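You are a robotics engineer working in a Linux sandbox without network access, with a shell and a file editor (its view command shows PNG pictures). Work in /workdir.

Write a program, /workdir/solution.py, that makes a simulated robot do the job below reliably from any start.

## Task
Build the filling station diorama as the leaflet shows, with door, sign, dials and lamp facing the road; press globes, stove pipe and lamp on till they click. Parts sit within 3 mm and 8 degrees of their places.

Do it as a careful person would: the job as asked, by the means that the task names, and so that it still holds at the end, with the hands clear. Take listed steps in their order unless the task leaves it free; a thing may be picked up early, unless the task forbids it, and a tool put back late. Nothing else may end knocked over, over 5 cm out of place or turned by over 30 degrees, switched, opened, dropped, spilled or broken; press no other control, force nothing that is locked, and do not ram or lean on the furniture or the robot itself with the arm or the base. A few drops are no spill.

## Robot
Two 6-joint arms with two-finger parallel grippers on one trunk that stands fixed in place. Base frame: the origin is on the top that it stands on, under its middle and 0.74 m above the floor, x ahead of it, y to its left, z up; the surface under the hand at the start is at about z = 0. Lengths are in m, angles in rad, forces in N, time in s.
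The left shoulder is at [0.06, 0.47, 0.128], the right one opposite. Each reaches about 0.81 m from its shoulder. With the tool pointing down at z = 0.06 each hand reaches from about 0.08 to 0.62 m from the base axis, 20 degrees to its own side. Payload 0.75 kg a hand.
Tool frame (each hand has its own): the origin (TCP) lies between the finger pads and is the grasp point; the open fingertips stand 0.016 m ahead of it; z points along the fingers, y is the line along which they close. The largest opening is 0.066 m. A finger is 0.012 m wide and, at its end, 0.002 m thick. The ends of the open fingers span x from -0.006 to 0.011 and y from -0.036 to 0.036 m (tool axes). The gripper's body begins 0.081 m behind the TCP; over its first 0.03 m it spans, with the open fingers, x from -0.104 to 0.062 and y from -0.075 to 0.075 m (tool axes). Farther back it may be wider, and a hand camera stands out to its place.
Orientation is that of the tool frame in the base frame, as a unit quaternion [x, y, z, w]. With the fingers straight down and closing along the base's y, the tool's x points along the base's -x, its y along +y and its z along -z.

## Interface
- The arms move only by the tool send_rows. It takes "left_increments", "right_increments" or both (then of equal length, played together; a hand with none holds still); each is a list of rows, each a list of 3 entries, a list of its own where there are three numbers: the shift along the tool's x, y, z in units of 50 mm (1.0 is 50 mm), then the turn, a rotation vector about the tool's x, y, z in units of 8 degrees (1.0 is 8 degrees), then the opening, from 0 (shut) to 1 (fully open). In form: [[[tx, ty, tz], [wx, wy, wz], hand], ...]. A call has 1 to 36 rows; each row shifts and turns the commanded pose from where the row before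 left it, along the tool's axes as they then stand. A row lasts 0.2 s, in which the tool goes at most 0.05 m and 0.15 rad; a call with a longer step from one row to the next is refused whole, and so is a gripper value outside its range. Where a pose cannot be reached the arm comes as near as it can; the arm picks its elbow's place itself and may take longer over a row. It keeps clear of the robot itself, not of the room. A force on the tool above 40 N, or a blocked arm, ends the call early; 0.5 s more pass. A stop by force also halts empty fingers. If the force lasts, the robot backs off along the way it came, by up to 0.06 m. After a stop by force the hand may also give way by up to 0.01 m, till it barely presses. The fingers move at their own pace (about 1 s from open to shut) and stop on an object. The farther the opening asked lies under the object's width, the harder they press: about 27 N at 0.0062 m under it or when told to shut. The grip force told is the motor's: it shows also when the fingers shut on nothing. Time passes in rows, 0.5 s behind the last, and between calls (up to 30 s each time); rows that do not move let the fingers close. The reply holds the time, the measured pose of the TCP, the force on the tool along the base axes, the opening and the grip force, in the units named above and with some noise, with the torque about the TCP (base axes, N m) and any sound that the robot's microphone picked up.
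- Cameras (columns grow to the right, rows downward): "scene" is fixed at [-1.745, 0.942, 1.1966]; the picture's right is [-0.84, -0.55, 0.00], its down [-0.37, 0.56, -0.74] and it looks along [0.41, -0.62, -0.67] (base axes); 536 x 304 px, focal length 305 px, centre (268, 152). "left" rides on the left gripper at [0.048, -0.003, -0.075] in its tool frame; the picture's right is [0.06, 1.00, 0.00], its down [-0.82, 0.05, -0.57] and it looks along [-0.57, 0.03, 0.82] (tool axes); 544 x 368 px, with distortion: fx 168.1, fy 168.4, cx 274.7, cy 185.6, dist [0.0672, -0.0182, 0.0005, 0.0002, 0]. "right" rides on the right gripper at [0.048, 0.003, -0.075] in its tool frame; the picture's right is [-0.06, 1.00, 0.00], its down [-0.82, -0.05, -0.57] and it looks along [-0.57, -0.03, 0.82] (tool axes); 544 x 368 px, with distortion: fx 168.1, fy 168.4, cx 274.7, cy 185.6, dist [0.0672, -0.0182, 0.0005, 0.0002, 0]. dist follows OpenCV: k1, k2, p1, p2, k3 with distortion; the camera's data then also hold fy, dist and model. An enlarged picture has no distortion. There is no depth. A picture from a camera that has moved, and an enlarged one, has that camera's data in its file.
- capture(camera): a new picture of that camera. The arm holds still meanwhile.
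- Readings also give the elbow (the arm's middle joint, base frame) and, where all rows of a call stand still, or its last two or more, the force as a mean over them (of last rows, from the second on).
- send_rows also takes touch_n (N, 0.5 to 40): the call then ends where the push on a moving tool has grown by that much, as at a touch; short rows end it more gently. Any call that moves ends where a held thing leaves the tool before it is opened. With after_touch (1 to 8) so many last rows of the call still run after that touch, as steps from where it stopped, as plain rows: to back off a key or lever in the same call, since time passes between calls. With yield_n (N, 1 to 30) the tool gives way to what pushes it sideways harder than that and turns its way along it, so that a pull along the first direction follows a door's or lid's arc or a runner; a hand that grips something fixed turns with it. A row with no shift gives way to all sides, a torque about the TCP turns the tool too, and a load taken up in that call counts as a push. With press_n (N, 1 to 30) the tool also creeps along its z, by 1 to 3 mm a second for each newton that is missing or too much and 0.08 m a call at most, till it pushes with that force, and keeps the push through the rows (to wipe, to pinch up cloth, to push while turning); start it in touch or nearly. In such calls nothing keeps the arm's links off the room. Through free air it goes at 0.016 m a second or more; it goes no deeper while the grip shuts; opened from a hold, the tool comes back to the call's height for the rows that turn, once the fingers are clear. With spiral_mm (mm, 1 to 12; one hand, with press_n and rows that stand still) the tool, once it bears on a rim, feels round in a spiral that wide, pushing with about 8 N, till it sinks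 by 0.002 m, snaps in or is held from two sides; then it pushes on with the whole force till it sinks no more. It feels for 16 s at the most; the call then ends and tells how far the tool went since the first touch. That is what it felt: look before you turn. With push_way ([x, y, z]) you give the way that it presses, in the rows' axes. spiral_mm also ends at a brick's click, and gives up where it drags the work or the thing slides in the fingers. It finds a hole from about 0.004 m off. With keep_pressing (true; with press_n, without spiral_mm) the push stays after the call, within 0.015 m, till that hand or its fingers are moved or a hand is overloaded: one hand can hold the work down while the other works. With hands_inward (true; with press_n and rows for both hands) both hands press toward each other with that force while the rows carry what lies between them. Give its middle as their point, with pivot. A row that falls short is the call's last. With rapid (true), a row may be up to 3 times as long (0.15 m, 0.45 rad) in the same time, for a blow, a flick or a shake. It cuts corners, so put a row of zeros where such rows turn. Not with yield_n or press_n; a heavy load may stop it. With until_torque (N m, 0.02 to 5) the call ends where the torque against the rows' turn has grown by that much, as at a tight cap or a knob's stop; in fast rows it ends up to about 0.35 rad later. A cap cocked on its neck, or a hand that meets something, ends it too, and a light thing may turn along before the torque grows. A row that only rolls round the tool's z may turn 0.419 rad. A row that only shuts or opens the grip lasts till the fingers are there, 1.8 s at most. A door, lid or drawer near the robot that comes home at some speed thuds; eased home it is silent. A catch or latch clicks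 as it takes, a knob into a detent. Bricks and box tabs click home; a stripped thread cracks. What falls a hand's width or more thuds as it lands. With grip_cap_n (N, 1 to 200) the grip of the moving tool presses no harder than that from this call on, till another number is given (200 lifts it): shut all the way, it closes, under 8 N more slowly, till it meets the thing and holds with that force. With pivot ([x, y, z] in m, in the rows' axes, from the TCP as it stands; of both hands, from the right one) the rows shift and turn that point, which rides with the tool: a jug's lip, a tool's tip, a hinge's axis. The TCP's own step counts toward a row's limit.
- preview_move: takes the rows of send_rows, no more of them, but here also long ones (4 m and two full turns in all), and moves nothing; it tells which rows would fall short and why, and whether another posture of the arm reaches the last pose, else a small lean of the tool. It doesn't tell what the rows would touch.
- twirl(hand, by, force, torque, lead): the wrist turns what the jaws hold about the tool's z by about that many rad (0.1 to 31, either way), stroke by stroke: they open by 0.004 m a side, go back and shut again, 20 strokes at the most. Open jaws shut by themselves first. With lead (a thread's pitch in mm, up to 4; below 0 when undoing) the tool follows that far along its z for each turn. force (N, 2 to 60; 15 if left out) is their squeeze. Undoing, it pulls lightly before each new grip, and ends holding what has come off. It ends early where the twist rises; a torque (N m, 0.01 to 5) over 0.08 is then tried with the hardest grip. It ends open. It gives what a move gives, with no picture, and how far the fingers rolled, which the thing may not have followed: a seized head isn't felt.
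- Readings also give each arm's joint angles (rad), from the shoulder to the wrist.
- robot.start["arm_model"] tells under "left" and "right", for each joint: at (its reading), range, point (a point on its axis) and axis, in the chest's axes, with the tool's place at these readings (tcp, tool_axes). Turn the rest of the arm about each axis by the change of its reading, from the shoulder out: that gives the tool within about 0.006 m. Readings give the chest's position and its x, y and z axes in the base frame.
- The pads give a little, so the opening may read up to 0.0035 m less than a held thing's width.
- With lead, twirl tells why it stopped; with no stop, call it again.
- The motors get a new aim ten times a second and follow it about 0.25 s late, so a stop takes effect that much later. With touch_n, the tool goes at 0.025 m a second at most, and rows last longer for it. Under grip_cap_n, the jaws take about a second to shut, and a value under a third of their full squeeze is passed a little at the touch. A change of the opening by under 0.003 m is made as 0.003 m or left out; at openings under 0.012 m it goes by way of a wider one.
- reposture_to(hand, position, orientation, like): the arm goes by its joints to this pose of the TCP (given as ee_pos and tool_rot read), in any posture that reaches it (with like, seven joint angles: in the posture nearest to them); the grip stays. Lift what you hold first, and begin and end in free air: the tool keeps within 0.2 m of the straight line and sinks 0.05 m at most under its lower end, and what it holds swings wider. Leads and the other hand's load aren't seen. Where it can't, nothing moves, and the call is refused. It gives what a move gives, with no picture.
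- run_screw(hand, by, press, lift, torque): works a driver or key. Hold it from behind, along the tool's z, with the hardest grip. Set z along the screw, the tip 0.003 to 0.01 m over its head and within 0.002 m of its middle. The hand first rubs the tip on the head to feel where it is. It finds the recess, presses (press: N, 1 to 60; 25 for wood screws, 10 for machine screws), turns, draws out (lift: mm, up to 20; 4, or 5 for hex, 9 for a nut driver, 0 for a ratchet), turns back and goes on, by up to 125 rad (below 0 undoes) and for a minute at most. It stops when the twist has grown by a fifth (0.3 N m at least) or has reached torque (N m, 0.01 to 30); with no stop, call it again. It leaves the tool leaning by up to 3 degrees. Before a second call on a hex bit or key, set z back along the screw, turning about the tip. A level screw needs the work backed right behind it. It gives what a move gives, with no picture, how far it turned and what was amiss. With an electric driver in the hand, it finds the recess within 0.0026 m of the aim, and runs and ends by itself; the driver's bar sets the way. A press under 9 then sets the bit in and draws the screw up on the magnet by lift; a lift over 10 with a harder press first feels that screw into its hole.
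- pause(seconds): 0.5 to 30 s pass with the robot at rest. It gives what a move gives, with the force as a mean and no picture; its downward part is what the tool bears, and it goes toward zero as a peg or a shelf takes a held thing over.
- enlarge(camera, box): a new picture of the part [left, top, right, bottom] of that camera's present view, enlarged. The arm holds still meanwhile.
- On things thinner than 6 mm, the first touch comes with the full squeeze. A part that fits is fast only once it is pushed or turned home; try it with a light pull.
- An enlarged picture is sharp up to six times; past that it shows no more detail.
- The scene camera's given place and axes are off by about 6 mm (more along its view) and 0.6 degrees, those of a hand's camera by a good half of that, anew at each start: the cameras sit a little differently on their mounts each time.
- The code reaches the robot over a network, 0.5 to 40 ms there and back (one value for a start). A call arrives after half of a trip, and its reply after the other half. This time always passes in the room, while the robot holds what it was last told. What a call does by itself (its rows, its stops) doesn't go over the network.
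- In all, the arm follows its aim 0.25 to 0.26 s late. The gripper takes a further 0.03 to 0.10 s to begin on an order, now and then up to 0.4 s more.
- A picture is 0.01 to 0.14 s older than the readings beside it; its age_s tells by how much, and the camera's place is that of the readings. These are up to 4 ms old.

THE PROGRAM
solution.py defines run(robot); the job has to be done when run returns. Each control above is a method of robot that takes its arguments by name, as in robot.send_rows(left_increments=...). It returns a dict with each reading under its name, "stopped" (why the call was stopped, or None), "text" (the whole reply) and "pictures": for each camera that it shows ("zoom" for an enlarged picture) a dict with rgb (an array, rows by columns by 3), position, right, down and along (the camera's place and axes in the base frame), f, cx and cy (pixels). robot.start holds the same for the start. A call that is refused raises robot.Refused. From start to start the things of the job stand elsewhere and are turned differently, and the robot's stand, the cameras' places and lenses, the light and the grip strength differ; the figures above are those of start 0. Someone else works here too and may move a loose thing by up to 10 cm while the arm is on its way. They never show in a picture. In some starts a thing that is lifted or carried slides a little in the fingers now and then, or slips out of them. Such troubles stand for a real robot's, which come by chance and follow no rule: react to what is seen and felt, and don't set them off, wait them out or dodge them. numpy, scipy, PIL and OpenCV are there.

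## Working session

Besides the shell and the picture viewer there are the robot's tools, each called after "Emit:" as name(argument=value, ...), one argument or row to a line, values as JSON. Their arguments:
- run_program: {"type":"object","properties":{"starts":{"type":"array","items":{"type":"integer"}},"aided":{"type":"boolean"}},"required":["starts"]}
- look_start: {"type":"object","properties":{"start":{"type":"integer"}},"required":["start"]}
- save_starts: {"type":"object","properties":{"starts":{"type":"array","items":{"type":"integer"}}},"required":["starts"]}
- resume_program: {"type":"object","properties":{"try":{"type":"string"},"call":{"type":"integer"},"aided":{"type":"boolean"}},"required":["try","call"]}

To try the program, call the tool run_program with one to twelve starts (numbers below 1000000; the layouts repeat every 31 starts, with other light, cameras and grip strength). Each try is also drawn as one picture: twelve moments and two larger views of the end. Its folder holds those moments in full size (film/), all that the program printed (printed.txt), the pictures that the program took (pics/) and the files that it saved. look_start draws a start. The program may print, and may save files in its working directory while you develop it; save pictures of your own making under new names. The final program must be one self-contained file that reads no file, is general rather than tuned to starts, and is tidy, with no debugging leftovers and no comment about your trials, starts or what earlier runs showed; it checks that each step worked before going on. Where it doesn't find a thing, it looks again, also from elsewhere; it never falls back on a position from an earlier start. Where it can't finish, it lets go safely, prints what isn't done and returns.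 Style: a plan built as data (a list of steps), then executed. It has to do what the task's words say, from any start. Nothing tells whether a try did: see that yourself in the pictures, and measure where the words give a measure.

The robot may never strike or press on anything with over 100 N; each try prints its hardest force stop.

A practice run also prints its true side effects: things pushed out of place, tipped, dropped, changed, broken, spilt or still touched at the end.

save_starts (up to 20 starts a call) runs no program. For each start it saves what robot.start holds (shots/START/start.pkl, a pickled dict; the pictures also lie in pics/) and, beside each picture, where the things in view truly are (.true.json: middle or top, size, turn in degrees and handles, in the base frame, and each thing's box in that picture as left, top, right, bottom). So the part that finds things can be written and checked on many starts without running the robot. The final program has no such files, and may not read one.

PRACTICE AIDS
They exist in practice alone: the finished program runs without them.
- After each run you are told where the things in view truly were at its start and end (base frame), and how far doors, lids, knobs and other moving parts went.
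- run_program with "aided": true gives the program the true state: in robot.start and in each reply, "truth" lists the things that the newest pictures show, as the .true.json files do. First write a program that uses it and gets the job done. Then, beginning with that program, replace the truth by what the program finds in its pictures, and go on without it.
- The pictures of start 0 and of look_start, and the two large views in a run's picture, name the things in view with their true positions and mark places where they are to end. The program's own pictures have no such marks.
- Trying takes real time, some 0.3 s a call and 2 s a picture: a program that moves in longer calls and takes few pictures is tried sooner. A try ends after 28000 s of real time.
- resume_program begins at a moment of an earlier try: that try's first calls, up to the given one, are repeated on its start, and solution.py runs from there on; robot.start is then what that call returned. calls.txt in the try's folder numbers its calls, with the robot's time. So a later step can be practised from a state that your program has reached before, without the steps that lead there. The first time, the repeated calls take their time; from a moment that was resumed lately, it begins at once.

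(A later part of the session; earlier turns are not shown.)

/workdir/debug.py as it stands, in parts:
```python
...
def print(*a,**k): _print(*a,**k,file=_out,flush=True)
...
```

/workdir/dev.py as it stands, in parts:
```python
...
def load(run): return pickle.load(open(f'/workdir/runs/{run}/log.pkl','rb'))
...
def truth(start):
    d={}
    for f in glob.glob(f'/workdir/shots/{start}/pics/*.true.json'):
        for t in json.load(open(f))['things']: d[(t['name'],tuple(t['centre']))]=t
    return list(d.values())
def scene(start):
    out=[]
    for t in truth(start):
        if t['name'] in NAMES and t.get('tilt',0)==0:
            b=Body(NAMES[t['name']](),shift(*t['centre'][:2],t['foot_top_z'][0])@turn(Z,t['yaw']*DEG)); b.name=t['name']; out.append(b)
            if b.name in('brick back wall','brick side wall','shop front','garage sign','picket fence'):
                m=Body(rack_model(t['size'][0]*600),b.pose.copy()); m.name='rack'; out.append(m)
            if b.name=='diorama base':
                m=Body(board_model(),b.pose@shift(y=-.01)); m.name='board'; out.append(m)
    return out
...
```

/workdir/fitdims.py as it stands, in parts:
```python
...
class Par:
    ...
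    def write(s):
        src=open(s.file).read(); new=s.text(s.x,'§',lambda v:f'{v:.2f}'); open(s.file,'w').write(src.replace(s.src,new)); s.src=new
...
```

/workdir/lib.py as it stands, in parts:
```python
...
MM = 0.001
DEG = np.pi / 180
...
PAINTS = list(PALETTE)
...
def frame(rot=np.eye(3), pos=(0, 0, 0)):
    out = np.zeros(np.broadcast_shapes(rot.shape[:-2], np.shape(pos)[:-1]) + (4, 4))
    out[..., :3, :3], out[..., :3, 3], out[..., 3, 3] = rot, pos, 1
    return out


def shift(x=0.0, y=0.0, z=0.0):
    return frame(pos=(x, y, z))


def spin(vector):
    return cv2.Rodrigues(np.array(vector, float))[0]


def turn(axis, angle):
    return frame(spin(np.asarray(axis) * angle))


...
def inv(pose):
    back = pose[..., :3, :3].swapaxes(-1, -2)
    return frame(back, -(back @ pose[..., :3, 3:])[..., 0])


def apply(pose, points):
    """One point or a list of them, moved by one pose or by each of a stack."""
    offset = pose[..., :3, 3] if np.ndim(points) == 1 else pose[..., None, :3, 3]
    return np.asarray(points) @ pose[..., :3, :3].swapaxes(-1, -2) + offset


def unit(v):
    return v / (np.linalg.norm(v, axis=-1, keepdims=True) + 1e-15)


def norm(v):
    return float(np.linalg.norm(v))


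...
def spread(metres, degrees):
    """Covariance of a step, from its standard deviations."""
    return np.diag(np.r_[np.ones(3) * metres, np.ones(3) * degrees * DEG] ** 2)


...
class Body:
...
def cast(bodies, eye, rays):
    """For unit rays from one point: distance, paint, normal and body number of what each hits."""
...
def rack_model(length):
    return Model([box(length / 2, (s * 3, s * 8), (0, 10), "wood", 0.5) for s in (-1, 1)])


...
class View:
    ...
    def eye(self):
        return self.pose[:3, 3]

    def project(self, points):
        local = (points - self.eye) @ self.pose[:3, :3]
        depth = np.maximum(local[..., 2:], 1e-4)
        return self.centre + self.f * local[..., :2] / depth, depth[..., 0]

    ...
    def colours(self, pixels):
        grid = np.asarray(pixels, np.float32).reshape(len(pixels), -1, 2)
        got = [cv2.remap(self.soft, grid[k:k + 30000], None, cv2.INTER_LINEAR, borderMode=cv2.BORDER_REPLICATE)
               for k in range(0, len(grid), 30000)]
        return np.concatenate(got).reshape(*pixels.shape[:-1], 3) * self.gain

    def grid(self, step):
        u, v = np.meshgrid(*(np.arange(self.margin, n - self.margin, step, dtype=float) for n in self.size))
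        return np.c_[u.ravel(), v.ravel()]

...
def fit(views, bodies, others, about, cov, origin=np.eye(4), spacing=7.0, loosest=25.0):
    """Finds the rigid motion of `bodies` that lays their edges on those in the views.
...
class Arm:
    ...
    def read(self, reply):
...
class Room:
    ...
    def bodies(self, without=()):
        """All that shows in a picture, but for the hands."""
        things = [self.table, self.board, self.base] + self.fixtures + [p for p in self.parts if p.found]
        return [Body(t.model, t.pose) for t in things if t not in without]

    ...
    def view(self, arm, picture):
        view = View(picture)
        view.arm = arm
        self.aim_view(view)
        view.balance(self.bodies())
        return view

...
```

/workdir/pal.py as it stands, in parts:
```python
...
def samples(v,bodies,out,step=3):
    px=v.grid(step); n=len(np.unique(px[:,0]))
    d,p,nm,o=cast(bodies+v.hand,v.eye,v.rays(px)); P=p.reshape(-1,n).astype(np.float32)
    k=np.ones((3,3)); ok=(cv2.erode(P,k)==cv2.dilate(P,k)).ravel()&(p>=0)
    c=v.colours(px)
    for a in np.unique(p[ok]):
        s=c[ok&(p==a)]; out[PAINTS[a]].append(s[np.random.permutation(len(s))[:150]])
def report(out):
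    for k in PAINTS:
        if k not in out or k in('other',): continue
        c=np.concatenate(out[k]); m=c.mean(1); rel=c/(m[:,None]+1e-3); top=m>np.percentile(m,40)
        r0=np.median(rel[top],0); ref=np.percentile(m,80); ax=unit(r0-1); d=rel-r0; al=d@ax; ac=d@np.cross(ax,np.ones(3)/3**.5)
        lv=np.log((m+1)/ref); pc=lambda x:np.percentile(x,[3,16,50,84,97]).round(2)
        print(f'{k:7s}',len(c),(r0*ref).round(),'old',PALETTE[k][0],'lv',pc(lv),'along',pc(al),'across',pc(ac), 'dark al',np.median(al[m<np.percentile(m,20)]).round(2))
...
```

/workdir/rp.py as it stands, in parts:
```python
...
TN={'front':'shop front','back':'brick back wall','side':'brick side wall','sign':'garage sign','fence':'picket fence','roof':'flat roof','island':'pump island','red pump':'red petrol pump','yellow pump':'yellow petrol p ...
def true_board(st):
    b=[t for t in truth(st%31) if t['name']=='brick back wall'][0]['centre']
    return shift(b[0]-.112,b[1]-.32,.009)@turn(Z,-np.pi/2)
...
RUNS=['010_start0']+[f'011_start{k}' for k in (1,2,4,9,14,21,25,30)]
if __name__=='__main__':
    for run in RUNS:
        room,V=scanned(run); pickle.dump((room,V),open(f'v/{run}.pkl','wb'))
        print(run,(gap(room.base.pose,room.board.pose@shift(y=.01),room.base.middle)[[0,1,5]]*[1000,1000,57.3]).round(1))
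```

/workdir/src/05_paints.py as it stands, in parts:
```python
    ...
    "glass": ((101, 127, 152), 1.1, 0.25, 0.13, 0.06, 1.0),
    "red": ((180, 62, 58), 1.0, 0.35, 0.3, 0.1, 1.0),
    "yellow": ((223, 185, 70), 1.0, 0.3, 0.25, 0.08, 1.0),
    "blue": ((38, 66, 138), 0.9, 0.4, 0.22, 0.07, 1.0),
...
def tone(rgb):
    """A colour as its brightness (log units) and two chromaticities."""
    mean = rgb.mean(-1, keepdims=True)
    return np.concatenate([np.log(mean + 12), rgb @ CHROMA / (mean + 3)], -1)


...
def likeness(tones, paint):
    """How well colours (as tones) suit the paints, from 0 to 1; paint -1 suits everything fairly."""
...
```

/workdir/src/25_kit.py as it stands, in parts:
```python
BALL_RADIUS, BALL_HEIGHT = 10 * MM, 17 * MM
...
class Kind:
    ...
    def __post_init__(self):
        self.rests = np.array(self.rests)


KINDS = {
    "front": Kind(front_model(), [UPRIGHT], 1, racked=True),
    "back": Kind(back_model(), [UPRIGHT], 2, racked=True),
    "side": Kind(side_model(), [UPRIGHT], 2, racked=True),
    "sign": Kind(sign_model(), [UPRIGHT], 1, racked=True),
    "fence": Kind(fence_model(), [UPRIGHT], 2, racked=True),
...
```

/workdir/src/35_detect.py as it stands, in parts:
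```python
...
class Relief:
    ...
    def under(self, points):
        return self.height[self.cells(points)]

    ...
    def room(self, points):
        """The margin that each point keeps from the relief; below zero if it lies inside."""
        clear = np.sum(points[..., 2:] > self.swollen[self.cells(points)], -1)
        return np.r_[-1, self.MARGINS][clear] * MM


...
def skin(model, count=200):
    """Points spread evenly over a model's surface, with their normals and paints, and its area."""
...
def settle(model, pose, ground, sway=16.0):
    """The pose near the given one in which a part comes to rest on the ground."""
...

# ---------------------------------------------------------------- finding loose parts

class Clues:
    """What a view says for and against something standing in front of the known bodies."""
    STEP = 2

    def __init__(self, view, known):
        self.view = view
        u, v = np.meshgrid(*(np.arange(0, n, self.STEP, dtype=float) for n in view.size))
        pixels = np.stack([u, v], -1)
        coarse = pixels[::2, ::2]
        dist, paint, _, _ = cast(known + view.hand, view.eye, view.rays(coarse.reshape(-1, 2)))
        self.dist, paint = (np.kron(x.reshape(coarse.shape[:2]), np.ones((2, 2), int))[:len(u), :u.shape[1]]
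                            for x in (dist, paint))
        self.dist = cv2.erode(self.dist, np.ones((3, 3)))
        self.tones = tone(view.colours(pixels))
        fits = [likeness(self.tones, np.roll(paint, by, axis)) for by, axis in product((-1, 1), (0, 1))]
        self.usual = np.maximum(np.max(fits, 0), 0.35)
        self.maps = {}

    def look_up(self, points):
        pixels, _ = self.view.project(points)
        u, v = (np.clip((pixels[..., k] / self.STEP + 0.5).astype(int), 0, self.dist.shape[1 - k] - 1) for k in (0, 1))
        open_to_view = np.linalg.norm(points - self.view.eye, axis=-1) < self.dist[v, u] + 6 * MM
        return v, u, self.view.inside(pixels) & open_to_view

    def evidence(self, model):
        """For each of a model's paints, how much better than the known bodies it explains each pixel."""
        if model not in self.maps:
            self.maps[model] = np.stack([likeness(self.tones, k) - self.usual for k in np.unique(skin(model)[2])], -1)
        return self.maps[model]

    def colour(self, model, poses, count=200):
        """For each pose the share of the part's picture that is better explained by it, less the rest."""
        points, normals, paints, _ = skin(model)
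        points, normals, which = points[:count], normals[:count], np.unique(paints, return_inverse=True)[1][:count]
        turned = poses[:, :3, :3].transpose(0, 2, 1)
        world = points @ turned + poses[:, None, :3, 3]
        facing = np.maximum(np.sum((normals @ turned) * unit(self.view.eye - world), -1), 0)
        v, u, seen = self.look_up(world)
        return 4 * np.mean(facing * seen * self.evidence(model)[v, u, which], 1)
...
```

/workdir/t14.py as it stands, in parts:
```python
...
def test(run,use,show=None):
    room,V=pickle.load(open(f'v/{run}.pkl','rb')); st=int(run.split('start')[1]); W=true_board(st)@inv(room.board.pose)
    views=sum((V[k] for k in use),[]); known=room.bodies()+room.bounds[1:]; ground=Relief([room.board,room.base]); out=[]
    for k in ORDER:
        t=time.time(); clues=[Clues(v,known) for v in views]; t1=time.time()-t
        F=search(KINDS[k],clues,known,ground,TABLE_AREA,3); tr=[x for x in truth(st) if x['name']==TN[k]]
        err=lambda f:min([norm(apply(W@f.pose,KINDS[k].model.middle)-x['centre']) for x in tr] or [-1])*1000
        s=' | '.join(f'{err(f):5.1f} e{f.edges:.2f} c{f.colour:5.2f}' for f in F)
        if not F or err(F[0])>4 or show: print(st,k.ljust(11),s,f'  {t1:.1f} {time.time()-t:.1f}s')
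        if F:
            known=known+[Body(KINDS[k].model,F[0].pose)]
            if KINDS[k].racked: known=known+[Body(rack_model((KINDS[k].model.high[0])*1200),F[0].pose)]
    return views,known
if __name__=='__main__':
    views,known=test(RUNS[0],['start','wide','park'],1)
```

View /workdir/v/a.png

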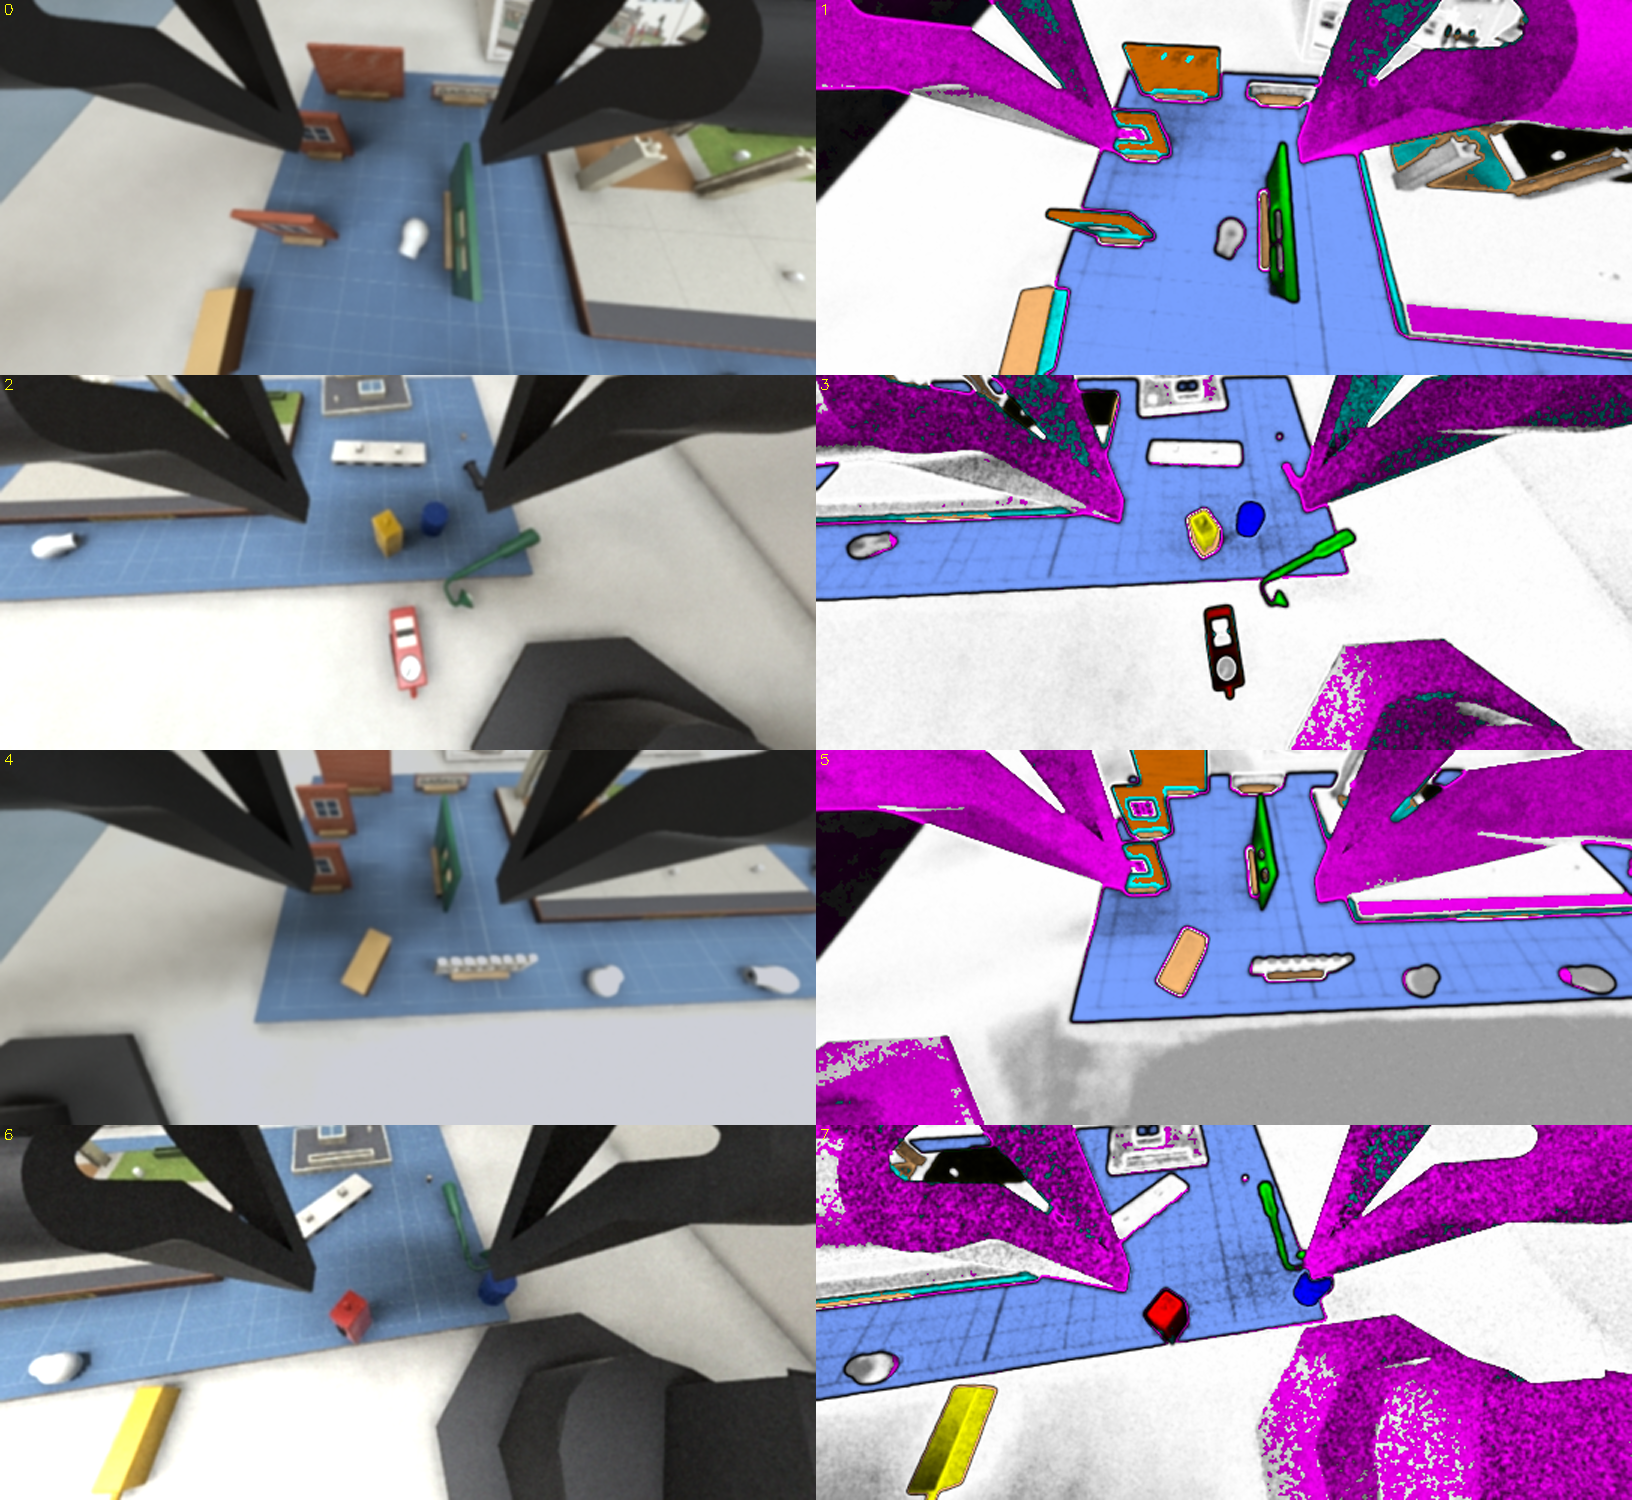

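```bash
cd /workdir; python - <<'E'
s=open('src/35_detect.py').read()
a=s.index('# ---------------------------------------------------------------- finding loose parts')
s=s[:a]+'''# ---------------------------------------------------------------- finding loose parts

class Clues:
    """What a view says for and against something standing in front of the known bodies."""
    STEP = 2

    def __init__(self, view, known):
        self.view = view
        u, v = np.meshgrid(*(np.arange(0, n, self.STEP, dtype=float) for n in view.size))
        self.pixels = np.stack([u, v], -1)
        coarse = self.pixels[::2, ::2]
        dist, paint, _, _ = cast(known + view.hand, view.eye, view.rays(coarse.reshape(-1, 2) + 1))
        dist, paint = (np.kron(x.reshape(coarse.shape[:2]), np.ones((2, 2), int))[:len(u), :u.shape[1]]
                       for x in (dist, paint))
        self.dist = cv2.erode(dist, np.ones((3, 3)))
        self.plain = cv2.morphologyEx(np.float32(paint), cv2.MORPH_GRADIENT, np.ones((3, 3))) == 0
        self.tones = tone(view.colours(self.pixels))
        fits = [likeness(self.tones, np.roll(paint, by, axis)) for by, axis in product((-1, 1), (0, 1))]
        self.usual = np.maximum(np.max(fits, 0), np.where(self.plain, 0.25, 0.5))
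        self.maps = {}

    def look_up(self, points):
        pixels, _ = self.view.project(points)
        u, v = (np.clip((pixels[..., k] / self.STEP + 0.5).astype(int), 0, self.dist.shape[1 - k] - 1) for k in (0, 1))
        open_to_view = np.linalg.norm(points - self.view.eye, axis=-1) < self.dist[v, u] + 8 * MM
        return v, u, self.view.inside(pixels) & open_to_view

    def worth(self, points):
        """How much the view counts for things at these points, by how large they show."""
        return np.minimum(self.view.f * MM / np.linalg.norm(points - self.view.eye, axis=-1), 1.2) ** 2

    def evidence(self, model):
        """For each of a model's paints, how much better than the known bodies it explains each pixel."""
        if model not in self.maps:
            self.maps[model] = np.stack([likeness(self.tones, k) - self.usual for k in np.unique(skin(model)[2])], -1)
        return self.maps[model]

    def colour(self, model, poses, count=200):
        """For each pose the share of the part's picture that is better explained by it, less the rest."""
        points, normals, paints, _ = skin(model)
        points, normals, which = points[:count], normals[:count], np.unique(paints, return_inverse=True)[1][:count]
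        world = apply(poses, points)
        facing = np.maximum(np.sum((normals @ poses[:, :3, :3].swapaxes(1, 2)) * unit(self.view.eye - world), -1), 0)
        v, u, seen = self.look_up(world)
        return 4 * np.mean(facing * seen * self.evidence(model)[v, u, which], 1)

    @cached_property
    def slope(self):
        light = cv2.GaussianBlur(tone(self.view.soft)[..., 0], (0, 0), 0.8)
        return np.stack(np.gradient(light)[::-1], -1)

    @cached_property
    def busy(self):
        """How much edge there is round each pixel that the known bodies don't account for."""
        steep = np.sum(self.slope[::self.STEP, ::self.STEP] ** 2, -1)
        return cv2.GaussianBlur(self.plain * steep / (steep + 0.015 ** 2), (0, 0), self.view.f / 70)

    def ring(self, centres, radius):
        """How clearly the outline of a ball shows at each of the centres."""
        sight = unit(centres - self.view.eye)
        first = unit(np.cross(sight, self.view.pose[:3, 0]))
        angle = np.arange(16)[:, None] * np.pi / 8
        points = centres[:, None] + radius * (np.cos(angle) * first[:, None] + np.sin(angle) * np.cross(sight, first)[:, None])
        pixels, _ = self.view.project(points)
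        outward = unit(pixels - pixels.mean(1, keepdims=True))
        u, v = (np.clip((pixels[..., k] + 0.5).astype(int), 0, self.view.size[k] - 1) for k in (0, 1))
        radial = np.sum(self.slope[v, u] * outward, -1) ** 2
        total = np.sum(self.slope[v, u] ** 2, -1)
        value = (1.6 * radial - 0.8 * total) / (total + 0.012 ** 2) - 0.1
        return np.mean(value * self.look_up(points)[2], 1)


def by_colour(model, poses, clues, count=200):
    middles = apply(poses, model.middle)
    values = np.zeros(len(poses))
    for c in clues:
        shows = c.view.inside(c.view.project(middles)[0], -15)
        values[shows] += c.worth(middles[shows]) * c.colour(model, poses[shows], count)
    return values


def lowest(kind):
    """How far a part's middle lies above the ground in each way that it may rest."""
    return -np.array([((kind.model.points - kind.model.middle) @ r[2] - kind.model.pad).min() for r in kind.rests])


def resting(kind, rests, places, ground):
    """Poses of a part lying in the numbered ways with its middle over places (x, y, turn)."""
    rots = Rotation.from_euler("z", places[:, 2:]).as_matrix() @ kind.rests[rests]
    spots = (skin(kind.model)[0][:12] - kind.model.middle) @ rots[:, :2].swapaxes(1, 2) + places[:, None, :2]
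    return frame(rots, np.c_[places[:, :2], ground.under(spots).mean(1) + lowest(kind)[rests]] - rots @ kind.model.middle)


def peaks(values, places, apart, count):
    """The numbers of the best few places that lie apart from one another."""
    values, chosen = values.copy(), []
    while len(chosen) < count and values.max(initial=-np.inf) > -np.inf:
        chosen.append(int(values.argmax()))
        values[np.linalg.norm(places - places[chosen[-1]], axis=1) < apart] = -np.inf
    return chosen


def attitudes(kind, poses):
    """Numbers that are alike for poses in which a part looks alike."""
    across = poses[:, :3, 0]
    by_turns = [0 * across, across, np.c_[across ** 2, 1.4 * across * np.roll(across, 1, axis=1)]]
    return np.c_[poses[:, :3, 2], by_turns[kind.turns]]


def lattice(area, step):
    x, y = np.meshgrid(*(np.arange(low, high, step) for low, high in zip(*area)))
    return np.c_[x.ravel(), y.ravel()]


def guess_balls(kind, clues, area, ground, count):
    """Likely poses of a globe: where a ball's outline shows, with its neck any way round."""
    def centres(places):
        return np.c_[places, ground.under(places) + BALL_RADIUS]

    coarse = centres(lattice(area, 4.5 * MM))
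    busy = 0
    for c in clues:
        v, u, seen = c.look_up(coarse)
        busy = np.maximum(busy, c.busy[v, u] * seen * np.minimum(2 * c.worth(coarse), 1))
    places = (coarse[np.argsort(-busy)[:1500], None, :2] + lattice([[-1.5, -1.5], [2, 2]], 1.5) * MM).reshape(-1, 2)
    balls = centres(places)
    values = sum(c.worth(balls) * c.ring(balls, BALL_RADIUS) for c in clues)
    good = np.argsort(-values)[:600]
    values = values[good] + 0.5 * by_colour(kind.model, frame(pos=balls[good] - BALL_HEIGHT * Z), clues, 60)
    rots = [kind.rests[0], kind.rests[2]] + [spin(Z * a) @ kind.rests[1] for a in np.arange(10) * np.pi / 5]
    return [[frame(rot, balls[good[k]] - rot @ (BALL_HEIGHT * Z)) for rot in rots]
            for k in peaks(values, places[good], 15 * MM, count)]


def proposals(kind, clues, area, ground, rng, count=6000):
    """Ways and places to lie in that put some point of a part behind a pixel of its colour."""
    points, _, paints, _ = skin(kind.model)
    which = np.unique(paints, return_inverse=True)[1]
    pool = []
    for c in clues:
        strength = cv2.erode(c.evidence(kind.model), np.ones((2, 2))).reshape(*c.dist.shape, -1) * np.bincount(which) / len(which)
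        v, u, paint = np.nonzero(strength > 0.02)
        rays = c.view.rays(c.pixels[v, u])
        spots = c.view.eye + rays * ((c.view.eye[2] - 0.025) / np.maximum(-rays[:, 2], 1e-3))[:, None]
        near = np.all((spots[:, :2] > area[0] - 0.06) & (spots[:, :2] < area[1] + 0.06), 1)
        near &= c.dist[v, u] > 0.8 * np.linalg.norm(spots - c.view.eye, axis=1)
        pool.append(np.c_[np.tile(c.view.eye, (len(u), 1)), rays, paint, strength[v, u, paint]][near])
    pool = np.concatenate(pool)
    if not len(pool):
        return np.zeros(0, int), np.zeros((0, 3))
    pool = pool[rng.choice(len(pool), count, p=pool[:, 7] / pool[:, 7].sum())]
    eyes, rays, paint = pool[:, :3], pool[:, 3:6], pool[:, 6].astype(int)
    first = np.searchsorted(np.sort(which), paint)
    anchors = points[np.argsort(which)[first + rng.integers(np.bincount(which)[paint])]] - kind.model.middle
    rests, turns = rng.integers(len(kind.rests), size=count), rng.uniform(-np.pi, np.pi, (count, 1))
    anchors = (Rotation.from_euler("z", turns).as_matrix() @ kind.rests[rests] @ anchors[..., None])[..., 0]
    floor = 0.0
    for _ in range(2):
        height = floor + lowest(kind)[rests] + anchors[:, 2]
        middles = eyes + rays * ((height - eyes[:, 2]) / rays[:, 2])[:, None] - anchors
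        floor = ground.under(middles)
    inside = np.all((middles[:, :2] > area[0]) & (middles[:, :2] < area[1]), 1)
    return rests[inside], np.c_[middles[:, :2], turns][inside]


def guess(kind, clues, area, ground, count):
    """Likely poses of a part by its colours, in groups that share a place."""
    if kind.ball:
        return guess_balls(kind, clues, area, ground, count)
    rng, model, groups = np.random.default_rng(0), kind.model, []
    all_rests, all_places = proposals(kind, clues, area, ground, rng)
    if not len(all_rests):
        return groups
    all_values = by_colour(model, resting(kind, all_rests, all_places, ground), clues, 40)
    for k in peaks(all_values, all_places[:, :2], model.radius, count):
        near = np.linalg.norm(all_places[:, :2] - all_places[k, :2], axis=1) < model.radius
        rests, places, values = all_rests[near], all_places[near], all_values[near]
        poses = resting(kind, rests, places, ground)
        for jitter, points in ((1.2, 50), (0.8, 70), (0.45, 100), (0.25, 200)):
            keep = peaks(values, attitudes(kind, poses), 0.6, 12)
            rests, places = np.repeat(rests[keep], 300 // len(keep)), np.repeat(places[keep], 300 // len(keep), 0)
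            noise = rng.normal(size=places.shape) * jitter * [4 * MM, 4 * MM, 6 * MM / model.radius]
            noise[::300 // len(keep)] = 0
            places = places + noise
            poses = resting(kind, rests, places, ground)
            values = by_colour(model, poses, clues, points)
        keep = peaks(values, attitudes(kind, poses), 0.6, 6)
        groups.append([poses[j] for j in keep if values[j] >= values[keep[0]] - 0.35 * abs(values[keep[0]])])
    return groups


@dataclass
class Find:
    pose: np.ndarray
    cov: np.ndarray
    edges: float
    colour: float

    @property
    def merit(self):
        return self.edges + 0.5 * self.colour


def examine(kind, pose, clues, known, ground, doubt=(3 * MM, 8.0)):
    """Fits a part that rests on the ground to the views, beginning at the given pose."""
    views, model = [c.view for c in clues], kind.model
    shifts, turns = doubt
    for _ in range(2):
        body = Body(model, pose if kind.racked else settle(model, pose, ground))
        around = known + [Body(kind.rack, pose)] * kind.racked
        found = fit(views, [body], around, body.middle, spread([shifts, shifts, 0.8 * MM], [2, 2, turns]), spacing=5.0)
        pose, shifts, turns = found.move @ body.pose, 1.5 * MM, 3.0
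        if found.support < 0.15:
            break
    points = apply(pose, skin(model)[0])
    shown = sum(c.worth(points[0]) * c.look_up(points)[2].mean() for c in clues)
    colour = by_colour(model, pose[None], clues)[0] / max(shown, 0.3)
    return Find(pose, found.cov, found.support * min(1.0, found.count / 25), colour)


def best_clues(model, pose, clues, count):
    points = apply(pose, skin(model)[0])
    worth = np.array([c.worth(points[0]) * c.look_up(points)[2].mean() ** 2 for c in clues])
    return [clues[k] for k in np.argsort(-worth)[:count] if worth[k] > 0.3 * worth.max()]


def search(kind, clues, known, ground, area, count):
    """The best fit at each of the few most likely places in an area, best first."""
    finds = []
    for poses in guess(kind, clues, area, ground, count):
        near = best_clues(kind.model, poses[0], clues, 3)
        if near:
            finds.append(max((examine(kind, pose, near, known, ground) for pose in poses), key=lambda f: f.merit))
    return sorted(finds, key=lambda f: -f.merit)

'''
open('src/35_detect.py','w').write(s)
s=open('src/25_kit.py').read()
s=s.replace('''        self.rests = np.array(self.rests)
''','''        self.rests = np.array(self.rests)
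        self.rack = rack_model(1.2 * self.model.high[0] / MM)
''')
open('src/25_kit.py','w').write(s)
s=open('src/05_paints.py').read()
s=s.replace('"red": ((180, 62, 58), 1.0, 0.35, 0.3, 0.1, 1.0)','"red": ((200, 78, 74), 1.2, 0.45, 0.3, 0.09, 1.0)').replace('"yellow": ((223, 185, 70), 1.0, 0.3, 0.25, 0.08, 1.0)','"yellow": ((226, 192, 70), 1.0, 0.3, 0.25, 0.11, 1.0)')
open('src/05_paints.py','w').write(s)
s=open('t14.py').read()
s=s.replace("known=room.bodies()+room.bounds[1:]","known=room.bodies()+room.bounds").replace("Body(rack_model((KINDS[k].model.high[0])*1200),F[0].pose)","Body(KINDS[k].rack,F[0].pose)")
s=s.replace("    views,known=test(RUNS[0],['start','wide','park'],1)","    for k in eval(sys.argv[1]): test(RUNS[k],sys.argv[2].split(','),len(sys.argv)>3)")
open('t14.py','w').write(s)
E
python rp.py >/dev/null; python t14.py [0] start,wide,park 1 > v/o1 & python t14.py [0] zoom,park 1 > v/o2; wait; cat v/o1 v/o2
```

```text
0 front       402.5 e0.03 c 0.00   0.4 1.0s
0 back          0.8 e0.67 c 0.54 |   0.8 e0.65 c 0.49 | 144.4 e0.28 c-0.12   0.3 1.1s
0 side          0.8 e0.31 c 0.21 |   1.2 e0.28 c 0.18 | 814.8 e0.00 c 0.00   0.4 1.4s
0 side          1.2 e0.29 c 0.18 | 312.2 e0.00 c-0.04   0.5 1.1s
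0 roof          1.6 e0.41 c 0.49 |   1.6 e0.41 c 0.48 | 848.4 e0.16 c-0.01   0.4 1.9s
0 red pump    202.6 e0.05 c 0.07 | 185.1 e0.02 c-0.01 | 202.1 e0.00 c 0.00   0.4 1.0s
0 yellow pump   3.1 e0.28 c 0.15   0.4 1.1s
0 drum          2.5 e0.56 c 0.51 |   2.5 e0.56 c 0.49 |   2.5 e0.56 c 0.51   0.3 1.4s
0 counter       0.6 e0.50 c 0.43 | 223.0 e0.14 c-0.11 | 222.2 e0.00 c 0.00   0.5 1.4s
0 island        3.4 e0.50 c 0.81 | 455.3 e0.17 c 0.10 | 411.3 e0.12 c 0.09   0.5 1.7s
0 lamp          3.5 e0.37 c 0.18 |   3.4 e0.37 c 0.19 | 594.2 e0.04 c-0.27   0.4 0.9s
0 fence         2.0 e0.40 c 0.23 | 616.7 e0.37 c 0.23 | 631.2 e0.37 c 0.20   0.5 1.1s
0 sign        703.9 e0.35 c 0.10 |   1.8 e0.29 c 0.20 | 464.5 e0.29 c 0.06   0.4 1.5s
0 pipe          0.9 e0.69 c 0.43 | 713.2 e0.06 c-0.06 | 673.8 e0.03 c 0.01   0.4 1.2s
0 globe         0.1 e0.58 c 0.51 |   4.4 e0.46 c 0.41 | 159.0 e0.24 c 0.19   0.3 2.0s
0 globe         4.4 e0.46 c 0.41 | 144.4 e0.31 c 0.13 | 159.0 e0.24 c 0.19   0.5 2.4s
0 front         0.6 e0.28 c 0.06 | 335.7 e0.01 c 0.00 | 596.2 e0.01 c 0.00   0.4 1.2s
0 back          0.3 e0.66 c 0.47 |   0.3 e0.65 c 0.46 | 144.6 e0.32 c-0.07   0.4 1.0s
0 side          1.5 e0.35 c 0.22 |   0.6 e0.33 c 0.09 | 811.2 e0.00 c 0.00   0.5 1.1s
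0 side          0.6 e0.33 c 0.09 | 303.7 e0.02 c 0.00 | 801.3 e0.00 c 0.00   0.5 1.0s
0 roof          0.9 e0.53 c 0.72 |   0.9 e0.52 c 0.72 |   0.9 e0.52 c 0.72   0.5 1.9s
0 red pump    202.1 e0.04 c 0.11 | 202.1 e0.04 c 0.10   0.5 1.4s
0 yellow pump   4.0 e0.24 c 0.18 | 701.2 e0.03 c 0.00   0.4 1.3s
0 drum          1.8 e0.32 c 0.31 |   1.8 e0.31 c 0.30 |   1.6 e0.31 c 0.29   0.4 1.7s
0 counter       0.7 e0.61 c 0.55 | 179.1 e0.12 c-0.00 | 208.2 e0.00 c 0.01   0.4 1.0s
0 island        1.1 e0.60 c 0.99 | 265.9 e0.23 c 0.01 | 536.5 e0.02 c 0.06   0.5 1.3s
0 lamp          3.5 e0.56 c 0.40 |   3.6 e0.57 c 0.37 |   3.6 e0.56 c 0.37   0.4 1.0s
0 fence         2.3 e0.39 c 0.30 | 642.5 e0.29 c 0.42 | 111.8 e0.15 c-0.06   0.6 1.2s
0 sign        693.1 e0.46 c 0.29 |   0.5 e0.44 c 0.23 | 129.0 e0.18 c 0.02   0.5 1.2s
0 pipe          1.7 e0.65 c 0.42 | 224.0 e0.13 c 0.11 | 224.4 e0.13 c 0.10   0.5 1.0s
0 globe         0.3 e0.60 c 0.60 | 145.0 e0.24 c 0.19 | 333.6 e0.23 c-0.10   0.3 2.4s
0 globe         1.7 e0.36 c 0.51 | 145.0 e0.24 c 0.19 | 333.6 e0.23 c-0.10   0.6 2.8s
```

```bash
cd /workdir; cat > t16.py <<'E'
from pal import samples,report,defaultdict
from rp import *
def true_poses(st,k):
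    out=[]
    for t in truth(st):
        if t['name']==TN[k] and t.get('tilt',0)==0: out.append(shift(*t['centre'][:2],t['foot_top_z'][0])@turn(Z,t['yaw']*DEG))
    return out
if __name__=='__main__':
  out=defaultdict(list)
  for run in RUNS:
    room,V=pickle.load(open(f'v/{run}.pkl','rb')); st=int(run.split('start')[1]); W=room.board.pose@inv(true_board(st))
    B=room.bodies()
    for k in TN:
        for p in true_poses(st,k):
            if k!='globe': B+=[Body(KINDS[k].model,W@p)]+[Body(KINDS[k].rack,W@p)]*KINDS[k].racked
    for v in V['zoom']+V['park']: samples(v,B,out,2)
  report(out)
  room,V=pickle.load(open(f'v/010_start0.pkl','rb'))
  for v in V['wide'][3:4]+V['zoom'][6:7]+V['park'][:1]:
    c=v.colours(v.grid(1)); s=c[(c[:,0]>c[:,1]*1.5)&(c[:,1]<c[:,2]*1.15)&(c[:,0]>100)]; report({'red':[s]}); print(v.gain,np.percentile(likeness(tone(s),PAINTS.index('red')),[10,50,90]))
E
python t16.py
```

```text
table   16766 [214. 214. 207.] old (205, 203, 195) lv [-1.29 -0.32 -0.05  0.02  0.13] along [-0.12 -0.02  0.    0.02  0.1 ] across [-0.07 -0.01  0.    0.01  0.05] dark al 0.01
mat     18900 [105. 135. 171.] old (95, 124, 158) lv [-0.58 -0.26 -0.08  0.02  0.15] along [-0.13 -0.03 -0.01  0.01  0.02] across [-0.01 -0.01  0.    0.01  0.02] dark al -0.03
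paving  10241 [199. 199. 190.] old (190, 188, 178) lv [-0.4  -0.12 -0.05  0.01  0.05] along [-0.01 -0.01  0.01  0.02  0.03] across [-0.01 -0.    0.    0.01  0.02] dark al 0.02
road    10697 [ 97.  98. 102.] old (100, 101, 104) lv [-0.44 -0.23 -0.07  0.02  0.11] along [-0.09 -0.03 -0.01  0.01  0.03] across [-0.02 -0.01 -0.    0.01  0.02] dark al -0.02
floor   5075 [157. 123.  87.] old (148, 113, 79) lv [-0.33 -0.15 -0.05  0.02  0.07] along [-0.27 -0.02  0.01  0.03  0.04] across [-0.02 -0.01  0.    0.01  0.01] dark al 0.02
grass   6004 [125. 147.  83.] old (116, 135, 73) lv [-0.26 -0.16 -0.07  0.02  0.15] along [-0.26 -0.03  0.01  0.04  0.06] across [-0.04 -0.02 -0.    0.02  0.05] dark al 0.03
hedge   3543 [ 93. 111.  73.] old (80, 94, 58) lv [-1.18 -0.75 -0.48  0.06  0.19] along [-0.06 -0.02  0.01  0.08  0.23] across [-0.02 -0.01  0.01  0.04  0.07] dark al 0.05
walnut  9809 [74. 60. 52.] old (90, 62, 46) lv [-0.75 -0.59 -0.38  0.09  0.74] along [-0.58 -0.24 -0.05  0.16  0.36] across [-0.14 -0.04  0.03  0.06  0.08] dark al -0.12
wood    6608 [152. 131.  99.] old (160, 136, 100) lv [-1.16 -0.7  -0.31  0.04  0.17] along [-0.62 -0.06  0.01  0.11  0.19] across [-0.02 -0.01  0.    0.01  0.03] dark al 0.08
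oak     1962 [235. 201. 139.] old (215, 187, 128) lv [-0.69 -0.46 -0.07  0.01  0.06] along [-0.69 -0.08  0.    0.09  0.19] across [-0.04 -0.01  0.    0.01  0.02] dark al -0.63
cream   8788 [179. 175. 155.] old (200, 191, 165) lv [-1.02 -0.62 -0.32  0.13  0.39] along [-0.1  -0.04  0.02  0.07  0.15] across [-0.03 -0.01 -0.    0.01  0.04] dark al 0.07
white   11993 [229. 229. 220.] old (215, 215, 208) lv [-1.18 -0.72 -0.23  0.04  0.16] along [-0.33 -0.03  0.    0.04  0.09] across [-0.14 -0.02 -0.    0.01  0.03] dark al 0.02
grey    701 [158. 159. 154.] old (150, 152, 152) lv [-0.96 -0.29 -0.05  0.01  0.03] along [-0.31 -0.05 -0.    0.01  0.02] across [-0.19 -0.02 -0.    0.01  0.03] dark al -0.08
brick   6997 [128.  77.  59.] old (140, 84, 63) lv [-0.58 -0.35 -0.15  0.04  0.34] along [-0.34 -0.08  0.    0.07  0.12] across [-0.04 -0.01  0.    0.02  0.04] dark al 0.03
green   4935 [58. 90. 82.] old (60, 115, 85) lv [-0.83 -0.59 -0.32  0.2   0.47] along [-0.31 -0.05  0.03  0.13  0.2 ] across [-0.2  -0.08  0.07  0.14  0.21] dark al 0.12
glass   2959 [104. 132. 159.] old (101, 127, 152) lv [-0.95 -0.38 -0.07  0.02  0.11] along [-0.24 -0.06 -0.01  0.01  0.02] across [-0.02 -0.01  0.    0.01  0.02] dark al -0.04
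red     1457 [194. 106. 106.] old (200, 78, 74) lv [-1.47 -1.16 -0.45  0.03  0.31] along [-0.83 -0.62  0.11  0.49  0.68] across [-0.07 -0.04  0.01  0.16  0.2 ] dark al 0.22
yellow  2379 [213. 180.  77.] old (226, 192, 70) lv [-0.99 -0.78 -0.49  0.06  0.29] along [-0.36 -0.17 -0.03  0.17  0.35] across [-0.06 -0.01  0.01  0.03  0.04] dark al -0.08
blue    2386 [ 72. 112. 216.] old (38, 66, 138) lv [-1.41 -0.94 -0.38  0.04  0.14] along [-0.43 -0.22  0.03  0.14  0.26] across [-0.03 -0.02  0.    0.03  0.06] dark al 0.17
black   20 [51. 53. 53.] old (50, 52, 55) lv [-1.43 -1.21 -0.69  0.11  0.42] along [-0.5  -0.26 -0.03  0.03  0.05] across [-0.09 -0.05 -0.02  0.    0.21] dark al -0.07
hand    18900 [47. 47. 46.] old (42, 42, 42) lv [-1.05 -0.47 -0.18  0.06  0.25] along [-0.07 -0.03  0.01  0.05  0.1 ] across [-0.05 -0.02  0.    0.02  0.06] dark al 0.04
red     345 [231. 145. 142.] old (200, 78, 74) lv [-0.46 -0.31 -0.19  0.02  0.08] along [-0.05 -0.03  0.02  0.22  0.29] across [-0.03 -0.02 -0.01  0.01  0.01] dark al 0.12
[1.1983 1.2956 1.4236] [0.2929 0.3826 0.8035]
red     1321 [277. 166. 165.] old (200, 78, 74) lv [-0.66 -0.4  -0.21  0.02  0.09] along [-0.09 -0.05  0.04  0.24  0.32] across [-0.04 -0.03 -0.01  0.01  0.01] dark al 0.17
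[1.4503 1.578  1.7537] [0.2744 0.4835 0.8874]
red     408 [199. 120. 114.] old (200, 78, 74) lv [-0.72 -0.48 -0.1   0.04  0.12] along [-0.08 -0.03  0.08  0.26  0.38] across [-0.02 -0.01  0.    0.01  0.01] dark al 0.29
[1.0342 1.1309 1.2468] [0.3365 0.5616 0.9076]
```

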